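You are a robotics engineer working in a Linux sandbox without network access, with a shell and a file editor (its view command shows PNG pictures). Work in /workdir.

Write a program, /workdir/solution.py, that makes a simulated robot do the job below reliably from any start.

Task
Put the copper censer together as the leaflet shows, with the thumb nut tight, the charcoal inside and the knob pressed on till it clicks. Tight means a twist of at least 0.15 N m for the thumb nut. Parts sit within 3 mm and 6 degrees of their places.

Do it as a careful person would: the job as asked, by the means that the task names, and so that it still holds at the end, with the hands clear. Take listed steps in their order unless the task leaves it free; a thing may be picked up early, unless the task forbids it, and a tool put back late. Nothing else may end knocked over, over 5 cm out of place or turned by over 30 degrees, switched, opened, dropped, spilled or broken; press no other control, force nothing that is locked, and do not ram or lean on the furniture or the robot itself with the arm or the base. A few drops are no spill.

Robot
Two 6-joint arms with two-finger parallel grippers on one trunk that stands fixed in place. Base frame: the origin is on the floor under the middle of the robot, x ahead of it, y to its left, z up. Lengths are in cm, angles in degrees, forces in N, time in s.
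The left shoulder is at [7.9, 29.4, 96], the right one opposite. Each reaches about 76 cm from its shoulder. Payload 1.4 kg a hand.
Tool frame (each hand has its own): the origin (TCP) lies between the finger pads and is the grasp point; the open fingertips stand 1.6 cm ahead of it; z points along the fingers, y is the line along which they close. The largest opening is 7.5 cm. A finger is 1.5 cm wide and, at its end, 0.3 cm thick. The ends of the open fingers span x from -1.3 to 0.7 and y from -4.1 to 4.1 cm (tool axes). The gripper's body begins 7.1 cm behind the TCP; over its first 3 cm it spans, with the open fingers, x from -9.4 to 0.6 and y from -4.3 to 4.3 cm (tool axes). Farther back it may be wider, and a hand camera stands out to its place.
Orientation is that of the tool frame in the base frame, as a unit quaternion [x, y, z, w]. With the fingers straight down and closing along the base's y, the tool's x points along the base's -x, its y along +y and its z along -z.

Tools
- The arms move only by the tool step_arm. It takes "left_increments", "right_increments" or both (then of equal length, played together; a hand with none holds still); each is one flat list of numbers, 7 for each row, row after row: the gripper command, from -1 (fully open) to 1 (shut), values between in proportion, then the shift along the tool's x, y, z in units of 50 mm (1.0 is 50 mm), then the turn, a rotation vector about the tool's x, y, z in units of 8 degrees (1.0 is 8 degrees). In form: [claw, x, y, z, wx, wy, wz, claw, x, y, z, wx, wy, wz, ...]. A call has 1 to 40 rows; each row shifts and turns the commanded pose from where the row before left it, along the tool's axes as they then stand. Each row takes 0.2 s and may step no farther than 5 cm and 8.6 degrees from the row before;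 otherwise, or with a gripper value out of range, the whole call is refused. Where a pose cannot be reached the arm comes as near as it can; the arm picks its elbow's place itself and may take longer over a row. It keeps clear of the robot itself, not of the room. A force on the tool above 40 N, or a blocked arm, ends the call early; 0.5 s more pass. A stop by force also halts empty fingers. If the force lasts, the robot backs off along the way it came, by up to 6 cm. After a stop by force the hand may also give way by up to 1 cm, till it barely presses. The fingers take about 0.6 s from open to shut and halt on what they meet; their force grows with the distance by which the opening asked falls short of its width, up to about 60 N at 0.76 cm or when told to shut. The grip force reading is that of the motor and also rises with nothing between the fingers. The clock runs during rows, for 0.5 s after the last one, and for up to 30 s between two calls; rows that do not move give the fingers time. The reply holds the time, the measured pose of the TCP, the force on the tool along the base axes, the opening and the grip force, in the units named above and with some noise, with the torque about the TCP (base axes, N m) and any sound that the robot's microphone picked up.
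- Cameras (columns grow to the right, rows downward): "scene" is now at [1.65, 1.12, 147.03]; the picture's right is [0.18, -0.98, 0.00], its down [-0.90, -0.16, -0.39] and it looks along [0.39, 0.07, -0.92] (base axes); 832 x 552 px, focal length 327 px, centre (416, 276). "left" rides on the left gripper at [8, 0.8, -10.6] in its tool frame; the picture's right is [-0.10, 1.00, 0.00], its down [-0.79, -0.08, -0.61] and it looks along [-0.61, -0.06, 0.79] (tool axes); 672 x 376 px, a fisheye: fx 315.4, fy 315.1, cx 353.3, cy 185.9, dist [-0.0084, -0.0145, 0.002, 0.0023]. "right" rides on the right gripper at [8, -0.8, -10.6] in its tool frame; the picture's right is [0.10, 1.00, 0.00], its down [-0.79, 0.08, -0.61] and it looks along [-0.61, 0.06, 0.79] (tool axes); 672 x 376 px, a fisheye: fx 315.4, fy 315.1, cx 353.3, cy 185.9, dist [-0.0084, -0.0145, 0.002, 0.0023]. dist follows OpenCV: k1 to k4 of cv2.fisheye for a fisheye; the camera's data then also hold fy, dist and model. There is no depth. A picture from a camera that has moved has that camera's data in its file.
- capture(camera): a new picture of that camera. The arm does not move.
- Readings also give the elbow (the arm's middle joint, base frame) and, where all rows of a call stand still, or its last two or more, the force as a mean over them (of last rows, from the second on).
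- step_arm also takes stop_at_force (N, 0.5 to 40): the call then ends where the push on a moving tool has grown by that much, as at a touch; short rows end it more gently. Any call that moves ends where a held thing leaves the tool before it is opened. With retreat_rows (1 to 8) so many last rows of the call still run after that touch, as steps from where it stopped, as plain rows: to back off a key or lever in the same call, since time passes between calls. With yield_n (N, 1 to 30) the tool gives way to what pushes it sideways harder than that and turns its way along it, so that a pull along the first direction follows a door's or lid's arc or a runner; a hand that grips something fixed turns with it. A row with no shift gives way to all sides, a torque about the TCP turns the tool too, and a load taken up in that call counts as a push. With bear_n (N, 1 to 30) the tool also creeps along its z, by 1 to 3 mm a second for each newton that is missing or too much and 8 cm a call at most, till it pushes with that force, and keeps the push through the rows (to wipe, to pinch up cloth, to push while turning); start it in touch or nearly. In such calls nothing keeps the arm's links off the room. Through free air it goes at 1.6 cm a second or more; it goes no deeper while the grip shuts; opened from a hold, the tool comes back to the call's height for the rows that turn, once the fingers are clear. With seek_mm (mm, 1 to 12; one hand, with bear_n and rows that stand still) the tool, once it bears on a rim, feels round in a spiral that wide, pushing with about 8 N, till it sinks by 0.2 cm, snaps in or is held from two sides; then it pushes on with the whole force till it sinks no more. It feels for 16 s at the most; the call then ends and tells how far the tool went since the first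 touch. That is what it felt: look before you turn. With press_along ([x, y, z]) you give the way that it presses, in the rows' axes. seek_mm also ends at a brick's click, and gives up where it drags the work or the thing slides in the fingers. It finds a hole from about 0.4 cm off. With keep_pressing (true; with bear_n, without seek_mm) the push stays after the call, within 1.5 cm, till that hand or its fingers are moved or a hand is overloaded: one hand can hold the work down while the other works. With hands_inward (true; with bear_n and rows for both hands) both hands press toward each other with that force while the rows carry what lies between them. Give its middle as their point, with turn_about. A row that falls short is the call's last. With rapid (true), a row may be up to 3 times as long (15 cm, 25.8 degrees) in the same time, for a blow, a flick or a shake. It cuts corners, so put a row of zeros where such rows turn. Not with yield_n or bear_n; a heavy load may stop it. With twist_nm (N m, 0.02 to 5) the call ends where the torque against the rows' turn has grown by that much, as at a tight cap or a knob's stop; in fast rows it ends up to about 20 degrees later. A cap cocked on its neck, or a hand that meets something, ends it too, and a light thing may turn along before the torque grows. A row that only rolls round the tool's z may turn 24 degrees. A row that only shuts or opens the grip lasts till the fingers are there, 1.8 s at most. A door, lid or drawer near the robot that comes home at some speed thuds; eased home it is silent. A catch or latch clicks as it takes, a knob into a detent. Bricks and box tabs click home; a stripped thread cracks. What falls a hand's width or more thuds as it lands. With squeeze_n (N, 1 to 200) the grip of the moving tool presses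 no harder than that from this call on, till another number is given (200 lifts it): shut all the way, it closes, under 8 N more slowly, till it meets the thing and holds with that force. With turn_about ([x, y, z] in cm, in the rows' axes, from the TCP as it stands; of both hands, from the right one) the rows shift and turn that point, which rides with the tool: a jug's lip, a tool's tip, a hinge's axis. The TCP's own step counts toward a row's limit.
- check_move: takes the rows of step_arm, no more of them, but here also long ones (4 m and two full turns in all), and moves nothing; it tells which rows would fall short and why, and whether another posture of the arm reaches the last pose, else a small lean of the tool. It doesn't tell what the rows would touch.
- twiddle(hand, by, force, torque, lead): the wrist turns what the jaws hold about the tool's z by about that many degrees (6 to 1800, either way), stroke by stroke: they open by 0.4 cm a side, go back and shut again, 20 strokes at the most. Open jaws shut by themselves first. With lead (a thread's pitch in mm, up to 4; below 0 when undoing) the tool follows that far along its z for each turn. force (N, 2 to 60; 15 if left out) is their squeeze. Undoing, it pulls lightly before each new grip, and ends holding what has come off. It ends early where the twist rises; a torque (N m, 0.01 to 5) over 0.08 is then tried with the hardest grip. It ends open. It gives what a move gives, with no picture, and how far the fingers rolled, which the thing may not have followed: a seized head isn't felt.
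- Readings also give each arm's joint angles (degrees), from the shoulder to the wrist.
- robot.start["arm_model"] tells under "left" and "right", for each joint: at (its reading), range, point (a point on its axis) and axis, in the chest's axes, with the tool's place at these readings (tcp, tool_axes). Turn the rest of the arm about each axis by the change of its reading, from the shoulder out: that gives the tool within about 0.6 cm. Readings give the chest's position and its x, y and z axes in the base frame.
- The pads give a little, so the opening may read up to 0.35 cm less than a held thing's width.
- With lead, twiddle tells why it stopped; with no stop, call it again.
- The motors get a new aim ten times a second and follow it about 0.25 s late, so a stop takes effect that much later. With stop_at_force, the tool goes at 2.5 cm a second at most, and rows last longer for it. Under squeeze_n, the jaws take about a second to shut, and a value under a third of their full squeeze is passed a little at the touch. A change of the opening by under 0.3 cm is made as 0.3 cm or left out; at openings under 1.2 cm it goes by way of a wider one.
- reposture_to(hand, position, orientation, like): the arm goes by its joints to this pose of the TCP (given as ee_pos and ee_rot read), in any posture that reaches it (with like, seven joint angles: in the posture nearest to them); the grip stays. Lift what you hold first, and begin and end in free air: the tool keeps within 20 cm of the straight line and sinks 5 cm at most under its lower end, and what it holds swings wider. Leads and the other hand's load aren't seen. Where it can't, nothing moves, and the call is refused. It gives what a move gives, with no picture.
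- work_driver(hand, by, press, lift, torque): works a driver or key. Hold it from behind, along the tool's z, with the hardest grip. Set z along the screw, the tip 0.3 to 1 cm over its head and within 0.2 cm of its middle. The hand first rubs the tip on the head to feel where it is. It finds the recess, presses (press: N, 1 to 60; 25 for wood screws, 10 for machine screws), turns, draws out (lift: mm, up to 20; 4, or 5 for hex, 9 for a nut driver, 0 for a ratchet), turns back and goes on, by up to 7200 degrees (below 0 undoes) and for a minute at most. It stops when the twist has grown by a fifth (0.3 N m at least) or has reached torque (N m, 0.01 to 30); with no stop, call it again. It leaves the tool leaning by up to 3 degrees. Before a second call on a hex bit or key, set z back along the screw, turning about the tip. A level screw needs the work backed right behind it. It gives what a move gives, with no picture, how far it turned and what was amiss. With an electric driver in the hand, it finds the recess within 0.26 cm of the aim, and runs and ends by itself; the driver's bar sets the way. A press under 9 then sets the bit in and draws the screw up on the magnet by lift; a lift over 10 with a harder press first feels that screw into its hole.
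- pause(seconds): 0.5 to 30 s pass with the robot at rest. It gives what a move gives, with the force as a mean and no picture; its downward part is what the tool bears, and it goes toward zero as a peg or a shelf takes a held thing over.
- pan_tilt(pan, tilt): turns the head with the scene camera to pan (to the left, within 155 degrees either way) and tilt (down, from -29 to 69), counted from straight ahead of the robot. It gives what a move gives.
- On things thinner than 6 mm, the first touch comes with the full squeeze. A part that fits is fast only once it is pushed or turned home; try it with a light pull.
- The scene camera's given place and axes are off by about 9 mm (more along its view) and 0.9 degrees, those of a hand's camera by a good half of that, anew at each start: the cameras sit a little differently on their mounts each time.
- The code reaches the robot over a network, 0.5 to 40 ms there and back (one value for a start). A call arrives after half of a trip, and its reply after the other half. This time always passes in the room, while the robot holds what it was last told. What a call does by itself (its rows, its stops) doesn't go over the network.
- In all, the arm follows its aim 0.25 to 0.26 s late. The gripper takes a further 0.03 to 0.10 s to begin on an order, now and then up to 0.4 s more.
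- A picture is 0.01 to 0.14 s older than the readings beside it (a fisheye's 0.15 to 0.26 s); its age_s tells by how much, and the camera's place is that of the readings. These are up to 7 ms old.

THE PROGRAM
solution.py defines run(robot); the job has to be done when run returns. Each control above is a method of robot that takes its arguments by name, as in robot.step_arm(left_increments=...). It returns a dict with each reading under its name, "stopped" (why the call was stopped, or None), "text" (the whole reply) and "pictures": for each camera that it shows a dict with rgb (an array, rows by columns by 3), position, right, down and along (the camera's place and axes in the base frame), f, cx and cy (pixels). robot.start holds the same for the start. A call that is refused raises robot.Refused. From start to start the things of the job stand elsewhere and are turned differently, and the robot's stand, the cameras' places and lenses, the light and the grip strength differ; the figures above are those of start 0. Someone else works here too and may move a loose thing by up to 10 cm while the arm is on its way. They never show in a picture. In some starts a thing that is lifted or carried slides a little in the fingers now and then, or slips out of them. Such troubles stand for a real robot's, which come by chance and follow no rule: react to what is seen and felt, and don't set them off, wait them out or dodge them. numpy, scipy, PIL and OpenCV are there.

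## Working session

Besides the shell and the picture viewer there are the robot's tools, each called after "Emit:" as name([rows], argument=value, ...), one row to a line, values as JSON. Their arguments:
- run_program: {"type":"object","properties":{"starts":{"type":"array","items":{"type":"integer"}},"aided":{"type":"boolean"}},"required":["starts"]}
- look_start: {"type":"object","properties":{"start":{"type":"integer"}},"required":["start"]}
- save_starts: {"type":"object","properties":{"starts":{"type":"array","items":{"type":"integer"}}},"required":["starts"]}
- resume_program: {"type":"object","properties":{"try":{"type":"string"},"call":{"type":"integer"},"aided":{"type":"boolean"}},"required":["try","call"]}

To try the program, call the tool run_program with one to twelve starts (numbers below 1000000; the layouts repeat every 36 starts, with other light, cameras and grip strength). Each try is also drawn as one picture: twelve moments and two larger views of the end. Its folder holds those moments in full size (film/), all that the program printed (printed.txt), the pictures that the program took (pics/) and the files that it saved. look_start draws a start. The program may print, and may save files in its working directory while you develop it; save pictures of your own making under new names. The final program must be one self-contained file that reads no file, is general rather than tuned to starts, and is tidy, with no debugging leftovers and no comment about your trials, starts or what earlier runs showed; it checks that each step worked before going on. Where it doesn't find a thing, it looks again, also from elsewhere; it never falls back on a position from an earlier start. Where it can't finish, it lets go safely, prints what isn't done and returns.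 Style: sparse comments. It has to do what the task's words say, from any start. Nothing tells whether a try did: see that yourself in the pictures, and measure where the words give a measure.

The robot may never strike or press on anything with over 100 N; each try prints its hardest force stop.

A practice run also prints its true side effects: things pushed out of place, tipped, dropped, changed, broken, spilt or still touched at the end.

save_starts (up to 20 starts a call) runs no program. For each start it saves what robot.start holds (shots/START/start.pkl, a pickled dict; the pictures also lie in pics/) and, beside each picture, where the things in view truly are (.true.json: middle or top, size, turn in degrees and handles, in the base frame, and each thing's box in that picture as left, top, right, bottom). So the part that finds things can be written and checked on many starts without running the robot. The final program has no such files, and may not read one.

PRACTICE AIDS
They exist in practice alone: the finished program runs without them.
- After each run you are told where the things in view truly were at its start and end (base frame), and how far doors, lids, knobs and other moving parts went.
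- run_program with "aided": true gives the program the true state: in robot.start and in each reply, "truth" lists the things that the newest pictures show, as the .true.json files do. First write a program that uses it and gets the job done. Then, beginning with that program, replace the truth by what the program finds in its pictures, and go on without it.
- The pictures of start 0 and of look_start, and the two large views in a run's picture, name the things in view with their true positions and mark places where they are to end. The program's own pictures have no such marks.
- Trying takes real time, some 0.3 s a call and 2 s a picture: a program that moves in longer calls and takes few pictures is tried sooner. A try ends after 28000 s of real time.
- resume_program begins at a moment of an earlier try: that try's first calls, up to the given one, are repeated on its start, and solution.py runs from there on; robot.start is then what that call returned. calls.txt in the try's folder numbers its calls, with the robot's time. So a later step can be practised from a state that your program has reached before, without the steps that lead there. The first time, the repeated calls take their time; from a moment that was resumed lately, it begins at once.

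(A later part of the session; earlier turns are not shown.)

```bash
cd /workdir; cat dev/hands.py dev/bench.py
```

```text
class Handler(Planner):
    """Takes parts up and puts them down."""

    def find(self, cam, groups):
        """Search a picture for lost groups of parts; gives those that it does not show."""
        for group in list(groups):
            at = find_on_table(cam, group, self.standing())
            if at is not None:
                shift = at - group[0].at
                for part in group:
                    part.at, part.doubt, part.lost = part.at + shift, 2.0 if self.bounds is None else 1.0, False
                dbg('found', group[0].name, at, (at - true_at(group[0].name))[:2] if group[0].name in TRUTH else '')
        return [group for group in groups if group[0].lost]

    def survey(self):
        """Park both arms and find the parts in the scene picture; the hands look for what that does not show."""
        for arm in self.arms:
            self.park(arm)
        cam = self.scene()
        for group in self.groups():
            score = search(cam, group, 1.2, [part for part in self.standing() if part not in group])[0]
            dbg('   still', group[0].name, score)
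            for part in group:
                part.lost = group[0].doubt > 3 or (score is not None and score < 0.4)
        lost = [part for part in self.parts.values() if part.lost and all(arm.load is not part for arm in self.arms)]
        groups = [[part for part in lost if part.fitted]] * self.parts['foot'].lost + [[part] for part in lost if not part.fitted]
        groups = self.find(cam, groups)
        if groups:
            groups = self.find(self.scene(50), groups)
        if self.bounds is None and self.standing():
            self.bounds = find_bounds(cam, self.standing())
        for aside in (14, 30, 0) if self.bounds else ():
            for arm in self.arms:
                if groups:
                    self.overlook(arm, aside)
                    groups = self.find(arm.view, groups)
        if groups:
            raise Trouble('cannot find the ' + ', the '.join(NAMES[group[0].name] for group in groups))

    def overlook(self, arm, aside):
        """Look over the table with a hand's camera."""
        middle = np.array([self.bounds[0] + 15, np.mean(self.bounds[1]), TABLE])
        top = max(part.top() for part in self.parts.values())
        p = np.array([min(middle[0] - 8, 40), middle[1] * 0.5 + arm.side * aside, max(TABLE + 19, top + 8)])
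        self.travel(arm, p, attitude(arm.heading(middle), 16))
        self.look(arm)

    def get_bearings(self):
        """Find the parts, then look with each hand's camera, which also shows how far the scene camera is off."""
        self.survey()
        sighted = {part: part.at.copy() for part in self.standing() if part.doubt > 1}
        for arm in self.arms:
            self.overlook(arm, 9)
        shift = np.median([part.at - at for part, at in sighted.items()] or [np.zeros(3)], 0)
        front, span, leaflet = self.bounds
        self.bounds = (front + shift[0], np.add(span, shift[1]), np.add(leaflet, shift[[0, 1, 1]]))
        self.scene_shift = self.scene_shift + shift
        dbg('bounds', self.bounds, shift)

    def park(self, arm):
        p = np.array([20.0, arm.side * 50, 100])
        if np.linalg.norm(arm.p - p) > 5:
            if self.bounds is None:
                arm.follow(arm.sweep(arm.ik(p, attitude(arm.heading(p), 15))))
            else:
                self.travel(arm, p, attitude(arm.heading(p), 15), 4.0)

    def within_reach(self, arm, p, R):
        """The pose, leaning further out where the arm would not reach it otherwise."""
        out, across, _ = attitude(arm.heading(p), 0).T * [[-1], [1], [1]]
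        more = max(least_lean(arm, p) - np.degrees(np.arcsin(R[:, 2] @ out)), 0)
        if arm.ik(p, R, arm.q, spare=1) is not None:
            return p, R
        for extra in np.arange(more, more + 25, 4):
            if arm.ik(p, turn(-np.radians(extra) * across) @ R, spare=1) is not None:
                return p, turn(-np.radians(extra) * across) @ R
        return p, R

    def travel(self, arm, p, R, step=2.5):
        """Go to a pose by the lowest way that is clear."""
        for other in self.arms:
            if other is not arm and np.linalg.norm(p[:2] - [20, arm.side * 50]) > 5:
                self.park(other)
        balls = hand_balls(max(arm.width, FULL_OPEN * (1 - arm.claw) / 2), arm.hold)
        (p, R), best = self.within_reach(arm, p, R), None
        for z in np.arange(min(arm.p[2], p[2]), max(TABLE + 33, p[2] + 1), 2.0):
            start, end = (np.r_[at[:2], max(z, at[2])] for at in (arm.p, p))
            rise = arm.way(*self.within_reach(arm, start, arm.R), 2.0) if start[2] > arm.p[2] + 0.1 else [arm.q]
            over = arm.ik(*self.within_reach(arm, end, R))
            if rise is None or over is None:
                continue
            across = arm.sweep(over, step, rise[-1])
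            sink = arm.way(p, R, 1.5, over) if end[2] > p[2] + 0.1 else []
            if sink is None:
                continue
            ps, Rs = (np.array(v) for v in zip(*map(arm.fk, arm.sweep(over, 1.0, rise[-1]))))
            gaps = np.minimum(room(ps, Rs, balls, self.standing(), self.bounds[2]),
                              (ps[:, 2:] + Rs[:, 2] @ balls[:, :3].T - balls[:, 3]).min(1) - TABLE)
            margin = np.min(gaps - np.clip(0.6 + 0.3 * np.linalg.norm(ps - p, axis=1), 0, 2.5))
            if not best or margin > best[0]:
                best = (margin, rise + across + sink)
            if margin > 0:
                break
        if not best or best[0] < -2.5:
            raise Trouble(f'the {arm.name} arm has no clear way to {np.round(p)}')
        dbg('travel', arm.name, p, 'z', z, 'margin', round(best[0], 1), len(best[1]))
        arm.follow(best[1])
        dbg('   at', arm.p - p, np.degrees(turn_of(arm.R @ R.T)), 'sag', arm.sag)

    def sight(self, arm, part):
        if part not in self.look(arm, part):
            next(group for group in self.groups() if part in group)[0].doubt = 5.0
            raise Trouble(f'the {NAMES[part.name]} is not where it was')

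    def pick(self, part, route):
        arm, grip = route.arm, GRIPS[part.name]

        def pose(above):
            return grasp_pose(part.name, part.at + UP * above, route.yaw, route.lean, route.side)

        dbg('PICK', part.name, route[2:], arm.name)
        clear = part.shape.height - grip.height + 0.8
        arm.claw = 1 - 2 * (grip.opening if part.at[2] < TABLE + 1 else grip.width + 1.2) / FULL_OPEN
        self.travel(arm, *pose(clear + 3.5))
        self.sight(arm, part)
        arm.go(*self.within_reach(arm, *pose(clear + 0.5)))
        self.sight(arm, part)
        arm.go(*pose(0.1), step=0.7)
        self.sight(arm, part)
        p, R = pose(0)
        dbg('   miss', arm.p - p)
        if abs(arm.p[2] - p[2] - 0.05) > 0.25 or np.linalg.norm((arm.p - p)[:2]) > 0.5:
            arm.go(p, R, step=0.5)
        arm.nudge(PAD, np.r_[(p + R @ PAD)[:2], (arm.p + arm.R @ PAD)[2]], 0.15, 3)
        dbg('   miss', arm.p - p)
        arm.grip(0, grip.squeeze, 6)
        dbg('   width', arm.width, 'moved', arm.p - p)
        if abs(arm.width - grip.width) > 0.3:
            raise Trouble(f'the fingers missed the {NAMES[part.name]}')
        part.lost, part.fitted = True, part.name == 'foot'
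        arm.load, arm.hold, arm.style = part, part.moved(arm.R.T, -arm.R.T @ arm.p), (route.lean, route.side)
        arm.bear(grip.weight)
        if not route.side:
            arm.hold.at[1] -= arm.hold.point(grip.height)[1]
        p, R = self.within_reach(arm, arm.p + UP * 2.0, arm.R)
        for _ in range(5):
            arm.go(p, R, step=1.0)
            dbg('   lift', arm.p - p, arm.sag)
            if arm.p[2] > p[2] - 0.7:
                break
        self.look(arm)

    def holding_pose(self, arm, at, yaw):
        """The tool's pose that has the held part stand upright at `at`."""
        lean, side = arm.style
        R = attitude(yaw, lean, -RIM_SLOPE * side)
        R = turn(np.cross(R @ arm.hold.up, UP)) @ R
        return at - R @ arm.hold.at, R

    def let_go(self, arm, gap):
        """Let the support take the weight, then open by `gap` on either side."""
        part = arm.load
        arm.bear(0)
        arm.press(PAD, 0)
        part.at[:2], part.doubt, part.lost = arm.held().at[:2], 0.5, False
        arm.load = arm.hold = None
        arm.grip(min(arm.width + 2 * gap, FULL_OPEN), rows=4)

    def withdraw(self, arm, part):
        """Rise from a part; at first by the shoulder alone, so that the fingers do not stray sideways."""
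        top = max(other.top() for other in self.standing()
                  if np.linalg.norm((other.at - part.at)[:2]) < 1)
        arm.dip(PAD, min((arm.p + arm.R @ PAD)[2] + 1.6, part.top() + 1.0))
        arm.go(*self.within_reach(arm, np.r_[arm.p[:2], max(top + 3.2, arm.p[2] + 1.0)], arm.R), step=1.0)

    def lower(self, arm, at, yaw, step=0.6, pushes=4):
        """Lower the held part till it rests at `at`; gives how far it stays above that."""
        arm.go(*self.holding_pose(arm, at - UP * 0.15, yaw), step=step, free=False)
        for _ in range(pushes):
            dbg('   lower', arm.held().at - at)
            if arm.held().at[2] < at[2] + 0.05:
                break
            arm.push(-0.4 * UP)
        return arm.held().at[2] - at[2]

    def shift_part(self, part, route):
        self.pick(part, route)
        self.put_down(route.arm, route.end, route.end_yaw)

    def put_down(self, arm, spot, yaw):
        part = arm.load
        self.travel(arm, *self.holding_pose(arm, spot + UP * 2.0, yaw))
        self.look(arm)
        self.lower(arm, spot, yaw)
        self.look(arm)
        part.at[2] = TABLE
        self.let_go(arm, 0.6)
        self.withdraw(arm, part)
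        self.sight(arm, part)

    def put_aside(self, arm):
        """Stand what the hand holds on the roomiest place that it reaches."""
        part, (lean, side) = arm.load, arm.style
        others = self.standing()
        spots, gaps = self.spots(part, others)
        cost = 3 * np.maximum(least_lean(arm, spots + UP * 9) - lean, 0) - np.minimum(gaps.min(0), 7)
        for spot in spots[np.argsort(cost + 0.02 * np.abs(np.linalg.norm(spots[:, :2] - arm.base, axis=1) - 42))[:200:4]]:
            way = self.best_yaw(arm, part.name, spot, lean, side, others, 2.0)
            if way:
                return self.put_down(arm, spot, way[1])
        raise Trouble(f'there is no room for the {NAMES[part.name]}')


class Part(Body):
    def __init__(self, name, at, fitted=False, spare=0.0):
        super().__init__(SHAPES[name], at)
        self.name, self.fitted, self.spare = name, fitted or name == 'foot', spare
        self.doubt, self.lost = 2.0, False


class Bench:
    """What is known of the parts, and the ways of looking at them."""

    def __init__(self, robot):
        self.link = Link(robot)
        self.arms = self.link.arms
        self.parts = {name: Part(name, TABLE * UP) for name in BY_SIZE}
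        for part in self.parts.values():
            part.lost = True
        self.scene_shift, self.bounds, self.site, self.twists = np.zeros(3), None, None, []

    def standing(self):
        return [self.parts[name] for name in SEATS if not self.parts[name].lost]

    def others(self, part):
        return [other for other in self.standing() if other is not part]

    def groups(self):
        """The censer as far as it is built, then each loose part."""
        stack = [part for part in self.standing() if part.fitted]
        return [stack] * bool(stack) + [[part] for part in self.standing() if not part.fitted]

    def scene(self, tilt=57):
        self.link.call('pan_tilt', pan=0, tilt=tilt)
        cam = Camera(self.link.call('capture', camera='scene')['pictures']['scene'])
        cam.at = cam.at + self.scene_shift
        cam.grey = table_colour(cam)
        cam.looks, cam.hidden = materials(cam, cam.grey), np.zeros(cam.rgb.shape[:2], np.float32)
        return cam

    def picture(self, arm):
        """A picture of the hand's camera, with the tool's pose."""
        arm.rest()
        cam = Camera(self.link.call('capture', camera=arm.name)['pictures'][arm.name])
        p, R, axes, _ = arm.chain(arm.q)
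        if arm.mount is None:
            offset, contrast = find_mount(cam, p, R, arm.width)
            if contrast < 0.25:
                raise Trouble(f'the {arm.name} camera does not show its fingers')
            arm.mount = ((cam.at - p) @ R, R.T @ cam.R, offset)
        place, facing, offset = arm.mount
        R = cam.R @ facing.T
        p, R = cam.at - R @ place + arm.shift, turn(arm.twist @ axes[3:]) @ R
        cam.at, cam.R = p + R @ (place + offset), R @ facing
        if arm.grey is None:
            arm.grey = table_colour(cam)
        cam.looks, cam.hidden = materials(cam, arm.grey), finger_mask(cam, p, R, arm.width)
        return cam, p, R

    def look(self, arm, wanted=None):
        """Fit the hand's true pose, the held part and the places of the parts in view; gives the parts seen."""
        cam, p, R = self.picture(arm)
        gone = np.linalg.norm(arm.p - arm.seen_from)
        arm.doubt = arm.doubt + np.diag(np.r_[[0.05 + 0.008 * gone] * 3, [np.radians(0.3 + 0.025 * gone)] * 3] ** 2)
        arm.seen_from = arm.p
        if arm.load:
            self.check_hold(arm, cam, p, R)
        held = [arm.hold.moved(R, p)] if arm.load else []
        found = []
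        for group in self.groups():
            middle = np.mean([part.middle() for part in group], 0)
            far = np.linalg.norm(middle - cam.at)
            if far < 48 and unit(middle - cam.at) @ cam.R[:, 2] > 0.45:
                blur = np.sqrt(group[0].doubt ** 2 + arm.doubt[0, 0] + arm.doubt[3, 3] * far ** 2)
                reach = np.clip(2.5 * blur, 2.5 if wanted in group else 1.0, 4.5)
                others = [part for part in self.standing() if part not in group] + held
                score, shift = search(cam, group, reach, others, (0.95, 1.0, 1.05) if blur > 0.8 else (1.0,))
                dbg('   search', group[-1].name, score and round(score, 2), shift, round(reach, 1))
                if score and score > (0.5 if group[0].shape.solid else 0.35):
                    found.append((group, middle, shift))
        seen = self.fit_view(arm, cam, p, found, held)
        arm.view = cam
        dbg_look(self, arm, cam, seen)
        return seen

    def fit_view(self, arm, cam, p, found, held):
        """Least squares for the hand's pose (six numbers) and each found group's place on the table (two each)."""
        n = 6 + 2 * len(found)
        prior = np.diag(np.r_[np.zeros(6), np.repeat([group[0].doubt ** -2 for group, _, _ in found], 2)])
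        prior[:6, :6] = np.linalg.inv(arm.doubt)

        def rows(i, X, G):
            J = np.zeros((len(G), n))
            J[:, :6], J[:, 6 + 2 * i:8 + 2 * i] = -np.c_[G, np.cross(X - p, G)], G[:, :2]
            return J

        H, g = prior.copy(), np.zeros(n)
        for i, (_, middle, shift) in enumerate(found):
            G = Body(None, middle, middle + shift - cam.at).axes().T * [[1], [1], [0.08]]
            G *= cam.f[0] / np.linalg.norm(middle - cam.at) / 1.5
            J = rows(i, middle, G)
            H, g = H + J.T @ J, g + J.T @ G @ shift
        x, at, R, shares = np.linalg.solve(H, g), cam.at, cam.R, []
        for reach in (6, 4, 3, 2, 2, 0):
            cam.at, cam.R = p + x[:3] + turn(x[3:6]) @ (at - p), turn(x[3:6]) @ R
            if not reach:
                break
            bodies = {part: Body(part.shape, part.at, part.up) for part in self.standing()}
            for i, (group, _, _) in enumerate(found):
                for part in group:
                    bodies[part].at[:2] += x[6 + 2 * i:8 + 2 * i]
            front = [body.moved(turn(x[3:6]), p + x[:3] - turn(x[3:6]) @ p) for body in held]
            H, g, shares = prior.copy(), -prior @ x, []
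            for i, (group, _, _) in enumerate(found):
                fits = []
                for part in group:
                    others = [body for other, body in bodies.items() if other is not part] + front
                    X, G, offset, weight, share = evidence(cam, bodies[part], others, reach)
                    J = rows(i, X, G)
                    H, g = H + J.T @ (J * weight[:, None]), g + J.T @ (weight * offset)
                    fits.append((share, len(X) + 1e-6))
                shares.append(np.average(*np.array(fits).T[:1], weights=np.array(fits)[:, 1]))
            x = x + np.linalg.solve(H, g)
        dbg('   fit', x[:3], np.degrees(x[3:6]), ' '.join(f'{f[0][-1].name}:{s:.2f}' for f, s in zip(found, shares)))
        if min(shares, default=1) < 0.3:
            cam.at, cam.R = at, R
            return self.fit_view(arm, cam, p, [f for f, s in zip(found, shares) if s > min(shares)], held)
        arm.correct(x[:3], x[3:6])
        arm.doubt = np.linalg.inv(H)[:6, :6]
        for i, (group, _, _) in enumerate(found):
            for part in group:
                part.at[:2] += x[6 + 2 * i:8 + 2 * i]
                part.doubt = 0.5
        return [part for group, _, _ in found for part in group]

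    def check_hold(self, arm, cam, p, R):
        """Follow the held part in the fingers."""
        body, others = arm.hold.moved(R, p), self.standing()
        fitted, share = fit_body(cam, body, others, 0.1, 1.5)
        dbg('   hold', round(share, 2), (fitted.at - body.at) @ R, np.degrees(fitted.up - body.up) @ R)
        if share < 0.75:
            score, shift = search(cam, [body], 1.5, others)
            slid, better = fit_body(cam, body, others, 0.6, 8, shift)
            dbg('   hold again', score, round(better, 2), (slid.at - body.at) @ R, np.degrees(slid.up - body.up) @ R)
            if better > max(share + 0.15, 0.4):
                fitted, share = slid, better
        if share >= 0.3:
            arm.hold = fitted.moved(R.T, -R.T @ p)
```

```bash
cd /workdir; cat dev/plan.py dev/shapes.py dev/seats.py dev/dbg.py dev/x3.py
```

```text
Grip = namedtuple('Grip', 'height opening squeeze width weight lean most_lean release')
GRIPS = {'foot': Grip(5.2, 3.5, 60, 0.55, 8, 15, 45, 0.6),
         'stem': Grip(3.3, 5.0, 60, 2.7, 0.2, 15, 28, 0.6),
         'dish': Grip(0.9, 7.5, 40, 5.55, 0.5, 15, 28, 0.6),
         'bowl': Grip(4.0, 2.6, 60, 0.45, 1.5, 15, 28, 0.6),
         'nut': Grip(1.1, 4.8, 50, 2.6, 0.5, 10, 18, 0.7),
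         'pan': Grip(2.6, 7.2, 20, 4.9, 0.8, 15, 28, 0.35),
         'disc': Grip(1.25, 5.4, 10, 3.2, 0.1, 15, 22, 0.14),
         'lid': Grip(4.9, 4.0, 50, 1.6, 1.5, 15, 28, 0.6),
         'knob': Grip(1.3, 4.6, 60, 2.35, 0.1, 10, 20, 0.6)}
PAD = np.array([0.0, 0.0, 1.0])
RIM, RIM_SLOPE, NUT_REACH = 4.5, 11, 49.5
FINGER_BALLS = np.array([[0.3, 0.15, 1.3, 0.35], [0.2, 0.25, 0.2, 0.5], [-1.0, 0.25, 0.0, 0.45], [0.0, 0.5, -1.5, 0.8],
                         [-2.3, 0.5, -1.5, 0.7], [-0.4, 0.9, -3.5, 1.2], [-4.0, 0.9, -3.5, 1.1], [-0.8, 1.4, -6.0, 1.6],
                         [-4.0, 1.4, -6.0, 1.6], [-6.5, 1.4, -6.0, 1.5]])
BODY_BALLS = np.array([[x, y, -8.7, 1.7] for x in (-1.0, -4.4, -7.8) for y in (-2.8, 0, 2.8)]
                      + [[8.0, 0, -10.6, 2.6], [4.0, 0, -11.5, 2.0]])


def grasp_pose(name, at, yaw, lean, side):
    """The tool's pose to hold a part that stands at `at`; the bowl is pinched by its rim, on the left or right."""
    R = attitude(yaw, lean, -RIM_SLOPE * side)
    return at + UP * GRIPS[name].height + side * RIM * attitude(yaw, 0)[:, 1] - R @ PAD, R


def least_lean(arm, p):
    """How far the tool has to lean for the arm to reach these points with ease."""
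    lean = np.radians(np.arange(0, 61))
    out = np.linalg.norm(p[..., :2] - arm.base, axis=-1)[..., None] + 4.3 * np.cos(lean) - 24.1 * np.sin(lean) - 2
    up = p[..., 2:] + 24.1 * np.cos(lean) + 4.3 * np.sin(lean) - 96
    return (np.hypot(out, up) > 48.6).sum(-1)


def hand_balls(width, hold=None):
    finger = FINGER_BALLS + [0, width / 2, 0, 0]
    balls = [finger, finger * [1, -1, 1, 1], BODY_BALLS]
    if hold is not None:
        for share in (0.5, 1.0):
            balls.append(np.c_[hold.at + ring(12) @ hold.axes().T * hold.shape.radius * share, np.full(12, 0.1)])
    return np.vstack(balls)


def posts(bodies):
    """Upright cylinders (x, y, radius, top) that enclose the bodies."""
    out = []
    for body in bodies:
        (x, y, z), radius = body.at, body.shape.radius + body.spare
        out += [[x, y, radius, z + body.shape.height]] if body.shape.solid else \
            [[x, y, radius, z + SEATS['stem']], [x, y, 0.3 + body.spare, z + body.shape.height]]
    return np.array(out).reshape(-1, 4)


def room(p, R, balls, bodies, leaflet):
    """The least gap between the hand and the bodies, the leaflet and the robot's shelf, for one or many poses."""
    c = p[..., None, :] + balls[:, :3] @ np.swapaxes(R, -1, -2)
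    gaps = [np.where((c[..., 1] > leaflet[1]) & (c[..., 1] < leaflet[2]),
                     0.92 * (leaflet[0] - c[..., 0]) + 0.39 * (c[..., 2] - TABLE), 99),
            np.hypot(np.maximum(c[..., 0] - 16, 0), np.maximum(np.abs(c[..., 2] - 87) - 4, 0))]
    for x, y, radius, top in posts(bodies):
        aside, above = np.hypot(c[..., 0] - x, c[..., 1] - y) - radius, c[..., 2] - top
        gaps.append(np.where((aside > 0) & (above > 0), np.hypot(aside, above), np.maximum(aside, above)))
    return (np.min(gaps, 0) - balls[:, 3]).min(-1)


Route = namedtuple('Route', 'cost arm lean side yaw end_yaw end')
EXTRA_MOVE, HOPELESS = 25, 1000


class Planner(Bench):
    """Chooses the arm, the grasp and the places on the table."""

    def best_yaw(self, arm, name, at, lean, side, bodies, rise):
        """The cheapest clear heading for holding a part at `at` and up to `rise` above: (cost, yaw), or None."""
        if least_lean(arm, grasp_pose(name, at + UP * rise, arm.heading(at), lean, side)[0]) > lean + 2:
            return None
        options, balls = [], hand_balls(GRIPS[name].opening)
        for twist in (0, 12, -12, 25, -25, 40, -40, 60, -60, 85, -85):
            p, R = grasp_pose(name, at, arm.heading(at) + twist, lean, side)
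            gap = room(p + UP * [[0], [5]], R, balls, bodies, self.bounds[2]).min()
            if gap > 0.3:
                options.append((0.3 * abs(twist) + 20 * max(1.5 - gap, 0), twist, p, R))
            if gap > 1.5:
                break
        for cost, twist, p, R in sorted(options, key=lambda option: option[0]):
            q = arm.ik(p, R, spare=2)
            if q is not None and arm.ik(p + UP * rise, R, q, spare=2) is not None:
                return cost, arm.heading(at) + twist
        return None

    def route(self, part, start, end, bodies):
        """The best way for one hand to take a part from `start` to `end`, on the table or on the censer; or None."""
        grip, best, on_censer = GRIPS[part.name], None, end[2] > TABLE + 1
        most = grip.most_lean if on_censer else 47
        rise = max(ROD - SEATS[part.name], 0) + 1.5 if on_censer else 2.0
        for lean in [*range(grip.lean, most, 4), most]:
            cost = lean + 0.08 * max(lean - 23, 0) ** 2
            for arm in self.arms:
                if part.name == 'nut' and on_censer and np.linalg.norm(end[:2] - arm.base) > NUT_REACH:
                    continue
                for side in (1, -1) if part.name == 'bowl' else (0,):
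                    if best and best.cost < cost:
                        return best
                    first = self.best_yaw(arm, part.name, start, lean, side, bodies, 2.0)
                    last = first and self.best_yaw(arm, part.name, end, lean, side,
                                                   [body for body in bodies if not (on_censer and body.fitted)], rise)
                    if last and (not best or cost + first[0] + 2 * last[0] < best.cost):
                        best = Route(cost + first[0] + 2 * last[0], arm, lean, side, first[1], last[1], end)
        return best

    def spots(self, part, bodies):
        """Places on the table for a part, and their gaps to each of the bodies."""
        front, (low, high), leaflet = self.bounds
        radius = part.shape.radius
        xs, ys = np.arange(max(front + radius + 1.5, 30), 64, 1.0), np.arange(low + radius, high - radius, 1.0)
        spots = np.stack(np.meshgrid(xs, ys, [TABLE]), -1).reshape(-1, 3)
        spots = spots[spots[:, 0] + radius + 3 < leaflet[0]]
        gaps = [np.linalg.norm((spots - body.at)[:, :2], axis=1) - radius - body.shape.radius for body in bodies]
        return spots, np.array(gaps).reshape(len(bodies), len(spots))

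    def staging(self, part, site, now, then):
        """A route to a place from where one hand can take the part on to the censer, costed with that; or None."""
        grip, seat, best = GRIPS[part.name], site + UP * SEATS[part.name], None
        spots, gaps = self.spots(part, now + then)
        leans, taking, giving = (np.array([least_lean(arm, at + UP * (grip.height + 4)) for arm in self.arms])
                                 for at in (spots, part.at[None], seat[None]))
        onward, gap = np.maximum(leans, giving).min(0), gaps.min(0)
        cost = np.maximum(np.maximum(leans, taking).min(0), grip.lean) + np.maximum(onward, grip.lean)
        cost = cost + 4 * np.maximum(6 - gap, 0) + 2 * np.maximum(16 - np.linalg.norm(spots - site, axis=1), 0)
        cost += 0.1 * np.linalg.norm(spots - part.at, axis=1)
        cost[(gap < 1.8) | (onward > grip.most_lean)] = np.inf
        for _ in range(15):
            if cost.min(initial=np.inf) > (best.cost - EXTRA_MOVE - 8 if best else HOPELESS):
                break
            k = cost.argmin()
            last = self.route(part, spots[k], seat, then)
            first = last and self.route(part, part.at, spots[k], now)
            total = first and first.cost + last.cost + 4 * max(6 - gap[k], 0) + EXTRA_MOVE
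            if first and (not best or total < best.cost):
                best = first._replace(cost=total)
            cost[np.linalg.norm(spots - spots[k], axis=1) < 3] = np.inf
        return best

    def next_move(self, part, site, bodies):
        """The route straight to the censer, or to a better place first; None if there is neither."""
        direct = self.route(part, part.at, site + UP * SEATS[part.name], bodies)
        if direct and direct.cost < 75:
            return direct
        return min(filter(None, [direct, self.staging(part, site, bodies, bodies)]), key=lambda r: r.cost, default=None)

    def at_turn(self, part, site):
        """What will stand on the table when it is this part's turn; the censer with room to spare."""
        earlier = list(SEATS)[:list(SEATS).index(part.name)]
        stack = [Part(name, site + UP * SEATS[name], fitted=True, spare=1.2) for name in earlier]
        return stack + [other for other in self.others(part) if other.name not in earlier]

    def clearing_moves(self, site):
        """The moves that bring the foot to the site and leave no part barred by the growing censer, with their cost."""
        foot, cost, moves = self.parts['foot'], 0, []
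        before = {part: part.at for part in self.standing()}
        loose = [part for part in self.standing() if not part.fitted]
        barring = [part for part in loose if np.linalg.norm(part.at - site) < foot.shape.radius + part.shape.radius + 1.2]
        for part in barring + [foot] + [part for part in loose if part not in barring]:
            then = self.at_turn(part, site)
            if part is foot:
                if np.linalg.norm(site - foot.at) < 1:
                    continue
                route = self.route(foot, foot.at, site, self.others(foot))
                cost += EXTRA_MOVE
            else:
                route = part not in barring and self.next_move(part, site, then)
                if route:
                    cost += route.cost
                    continue
                route = self.staging(part, site, self.others(part), then)
            cost += route.cost if route else HOPELESS * (1 + (part is foot or part in barring))
            if route:
                moves.append((part, route))
                part.at = route.end
        for part, at in before.items():
            part.at = at
        return cost, moves

    def choose_site(self):
        """Where to build: the likeliest places are each thought through to the end of the job."""
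        foot = self.parts['foot']
        spots, gaps = self.spots(foot, self.others(foot))
        spots, gaps = np.vstack([foot.at, spots]), np.c_[np.full(len(gaps), 9), gaps]
        far = np.array([np.linalg.norm(spots[:, :2] - arm.base, axis=1) for arm in self.arms])
        strain = 4 * np.maximum(36 - far.min(0), 0) + 5 * np.maximum(far.min(0) - 44, 0)
        strain[far.min(0) > NUT_REACH - 1.5] += HOPELESS
        promise = strain + 2 * np.clip(far.max(0) - 46, 0, 20) + (40 * (gaps < 1.2) + 1.5 * np.clip(4 - gaps, 0, 3)).sum(0)
        promise[0] = strain[0] - 100
        best = (np.inf, foot.at)
        for _ in range(14):
            k = promise.argmin()
            best = min(best, (strain[k] + self.clearing_moves(spots[k])[0], spots[k]), key=lambda b: b[0])
            promise[np.linalg.norm(spots - spots[k], axis=1) < 3] = np.inf
        return best[1]


SHAPES = {
    'foot': Shape(('green', [0, 0, 5.29, 0, 5.59, 0.31, 5.59, 1.56, 4.89, 2.24, 3.6, 2.4, 0.29, 2.4]), ('brass', [0.29, 2.4,
                  0.29, 9.11, 0.19, 9.29, 0, 9.29]), solid=False),
    'stem': Shape(('wood', [0.36, 0, 1.39, 0, 1.39, 0.84, 0.98, 1.28, 1.27, 1.87, 1.27, 2.08, 0.98, 2.65, 1.4, 3.12,
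                  1.4, 3.97, 0.36, 3.97, 0.36, 0]), creases=[0.36, 3.97]),
    'dish': Shape(('brass', [1, 0, 2.76, 0, 2.8, 1.18, 2.63, 1.18, 2.59, 0.22, 0.31, 0.22, 0.31, 0, 1, 0])),
    'bowl': Shape(('copper', [0.28, 0, 1.6, 0, 1.6, 0.4, 1.1, 0.8, 1.1, 1.2, 2.75, 1.37, 3.81, 2.16, 4.29, 3.02, 4.66,
                  3.94, 4.84, 4.96, 4.5, 4.96, 4.41, 3.94, 4.04, 3.02, 2.8, 1.79, 0.28, 1.79, 0.28, 0]), creases=[4.5,
                  4.96, 0.28, 1.79]),
    'nut': Shape(('brass', [0.29, 0, 0.93, 0, 0.93, 0.49, 1.37, 0.49, 1.37, 1.25, 1.24, 1.38, 0.29, 1.38, 0.29, 0]),
                  creases=[0.29, 1.38]),
    'pan': Shape(('black', [0, 2.57, 2.3, 2.57, 2.3, 0, 2.48, 0, 2.47, 3.27, 2.3, 3.27, 2.3, 2.77, 0, 2.77])),
    'disc': Shape(('black', [0, 0, 1.55, 0, 1.64, 0.09, 1.64, 1.19, 1.55, 1.28, 0, 1.28])),
    'lid': Shape(('copper', [0, 0, 4.46, 0, 4.46, 0.56, 4.94, 0.56, 4.94, 0.78, 4.65, 0.78, 4.36, 1.9, 3.5, 2.98,
                  2.65, 3.62, 0.84, 4.1]), ('brass', [0.84, 4.1, 0.84, 5.57, 0.35, 5.57, 0.35, 6.32, 0.23, 6.47, 0,
                  6.47])),
    'knob': Shape(('wood', [0, 0, 1.01, 0, 1.23, 0.37, 1.23, 1.62, 0.56, 2.42, 0, 2.5])),
}
SEATS = {'foot': 0.0, 'stem': 2.4, 'dish': 6.4, 'bowl': 6.67, 'nut': 8.45, 'pan': 8.45, 'disc': 11.22, 'lid': 11.07,
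         'knob': 16.68}
ROD = 9.29
NAMES = {'foot': 'foot', 'stem': 'stem', 'dish': 'ash dish', 'bowl': 'bowl', 'nut': 'thumb nut', 'pan': 'fire pan',
         'disc': 'charcoal', 'lid': 'lid', 'knob': 'knob'}
PITCH, STROKE, TURNING_WIDTH, TIGHT = 0.1, 104, 4.0, 0.15
BY_SIZE = ('foot', 'lid', 'bowl', 'dish', 'pan', 'stem', 'disc', 'nut', 'knob')
THREADED = ('stem', 'dish', 'bowl')

import pickle, time
np.set_printoptions(precision=2, suppress=True, linewidth=200)
LOG = []
TRUTH = {}
_call = Link.call
def _logged(self, control, **k):
    r = _call(self, control, **k)
    LOG.append(dict(n=len(LOG)+1, control=control, args=k, reply={a: b for a, b in r.items() if a != 'pictures'},
                    arms={a.name: dict(q=a.q.copy(), aim=a.aim.copy(), p=a.p.copy(), R=a.R.copy(), w=a.width, sag=a.sag.copy()) for a in self.arms}))
    extra = {a: b for a, b in r.items() if a not in self.robot.start and a not in ('taken', 'truth', 'pictures', 'text', 'stopped') and 'allow a turn' not in a and 'mean force' not in a and a != 'stops so far' and not a.startswith('stopped in')}
    if r.get('stopped') or extra: dbg('  !', control, r.get('stopped'), extra)
    if r.get('truth'):
        TRUTH.clear(); TRUTH.update(truth(r))
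    return r
Link.call = _logged
def savelog(): pickle.dump(LOG, open('log.pkl', 'wb'))
def truth(r): return {t['name'].split()[-1]: t for t in r['truth']}
_F = open('dbg.txt', 'w')
def dbg(*a): print(len(LOG), *a, file=_F, flush=True)
def true_at(n): t = TRUTH[n]; return np.r_[t['centre'][:2], t['foot_top_z'][0]]
def dbg_look(bench, arm, cam, seen):
    bodies = list(seen) + ([arm.held()] if arm.load else [])
    LOG[-1]['look'] = dict(at=cam.at, R=cam.R, grey=arm.grey, p=arm.p, Rt=arm.R, w=arm.width, load=arm.load and arm.load.name,
        bodies={q.name: (q.at.copy(), q.up.copy()) for q in bench.standing()}, held=arm.load and (arm.held().at, arm.held().up), seen=[q.name for q in seen])
    msg = ''
    if arm.load and arm.load.name in TRUTH:
        n = arm.load.name; b = arm.held(); t = TRUTH[n]
        e = b.point(b.shape.height/2) - t['centre']
        msg = f"held {n} at {b.at} up {np.degrees(b.up[:2])} tilt {np.degrees(np.arccos(min(b.up[2],1))):.1f}/{t['tilt']} err {e}"
        if n != 'foot' and 'foot' in TRUTH: msg += f" rel-foot est {b.at[:2]-bench.parts['foot'].at[:2]} err {e[:2]-(bench.parts['foot'].at-true_at('foot'))[:2]}"
    dbg('LOOK', arm.name, 'p', arm.p, 'shift', arm.shift, 'twist', np.degrees(arm.twist), ' '.join(f"{q.name}{(q.at-true_at(q.name))[:2]}" if q.name in TRUTH else q.name for q in seen), msg)
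    im = (255*(cam.rgb/255)**.75).astype(np.uint8); im = cv2.resize(im, None, fx=2, fy=2, interpolation=cv2.INTER_CUBIC)
    allb = bench.standing() + bodies[len(seen):]
    for b in allb:
        if unit(b.at-cam.at) @ cam.R[:, 2] < .4: continue
        col = (255, 0, 255) if b not in bench.standing() else (0, 255, 255) if b in seen else (255, 0, 0)
        for u in b.outline(cam, [o for o in allb if o is not b], 4)[1]:
            cv2.circle(im, tuple(int(v*16) for v in u*2+.5), 14, col, -1, cv2.LINE_AA, 4)
    cv2.imwrite(f'look{len(LOG):03d}.jpg', im[::-1, ::-1, ::-1], [cv2.IMWRITE_JPEG_QUALITY, 88])
def checkpoint(B):
    d = dict(B={k: v for k, v in B.__dict__.items() if k not in ('link', 'arms', 'parts')},
             parts={n: {k: v for k, v in p.__dict__.items() if k != 'shape'} for n, p in B.parts.items()},
             arms=[{k: (v.name if k == 'load' and v else (v.at, v.up) if k == 'hold' and v else v) for k, v in a.__dict__.items() if k not in ('link', 'view')} for a in B.arms])
    pickle.dump(d, open(f'ckpt{len(LOG):03d}.pkl', 'wb')); dbg('CHECKPOINT')
def restore(robot):
    import base64
    d = pickle.loads(base64.b64decode(CKPT)); B = Builder.__new__(Builder); B.__dict__.update(d['B'])
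    L = B.link = Link.__new__(Link); L.robot, L.state, L.heard = robot, robot.start, ''
    B.parts = {}
    for n, v in d['parts'].items(): B.parts[n] = Part(n, v['at']); B.parts[n].__dict__.update(v)
    B.arms = L.arms = []
    for v in d['arms']:
        a = Arm.__new__(Arm); a.__dict__.update(v); a.link = L; B.arms.append(a)
        if a.load: a.load = B.parts[a.load]; a.hold = Body(a.load.shape, *a.hold)
    LOG.extend([{}]*CKPT_N)
    return B
def tell(n, base):
    if n not in TRUTH or base not in TRUTH: return ''
    t, b = TRUTH[n], TRUTH[base]
    return f"TRUE {n} off {np.subtract(t['centre'][:2], b['centre'][:2]).round(2)} z {t['centre'][2] - SHAPES[n].height / 2 - TABLE - SEATS[n]:.2f} tilt {t['tilt']} rel {(t['yaw'] - b['yaw']) % 360:.0f} base yaw {b['yaw']:.0f}"

def run(robot):
    B = Builder(robot); t0 = time.time()
    try:
        for what, *step in B.steps():
            dbg('STEP', what, round(time.time() - t0), round(time.process_time()))
            B.persist(*step)
        for arm in B.arms: B.park(arm)
        B.scene(); dbg('DONE', round(time.time() - t0), round(time.process_time()))
    except Trouble as e: print('TROUBLE', what, e); dbg('TROUBLE', e)
    finally: savelog()
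```

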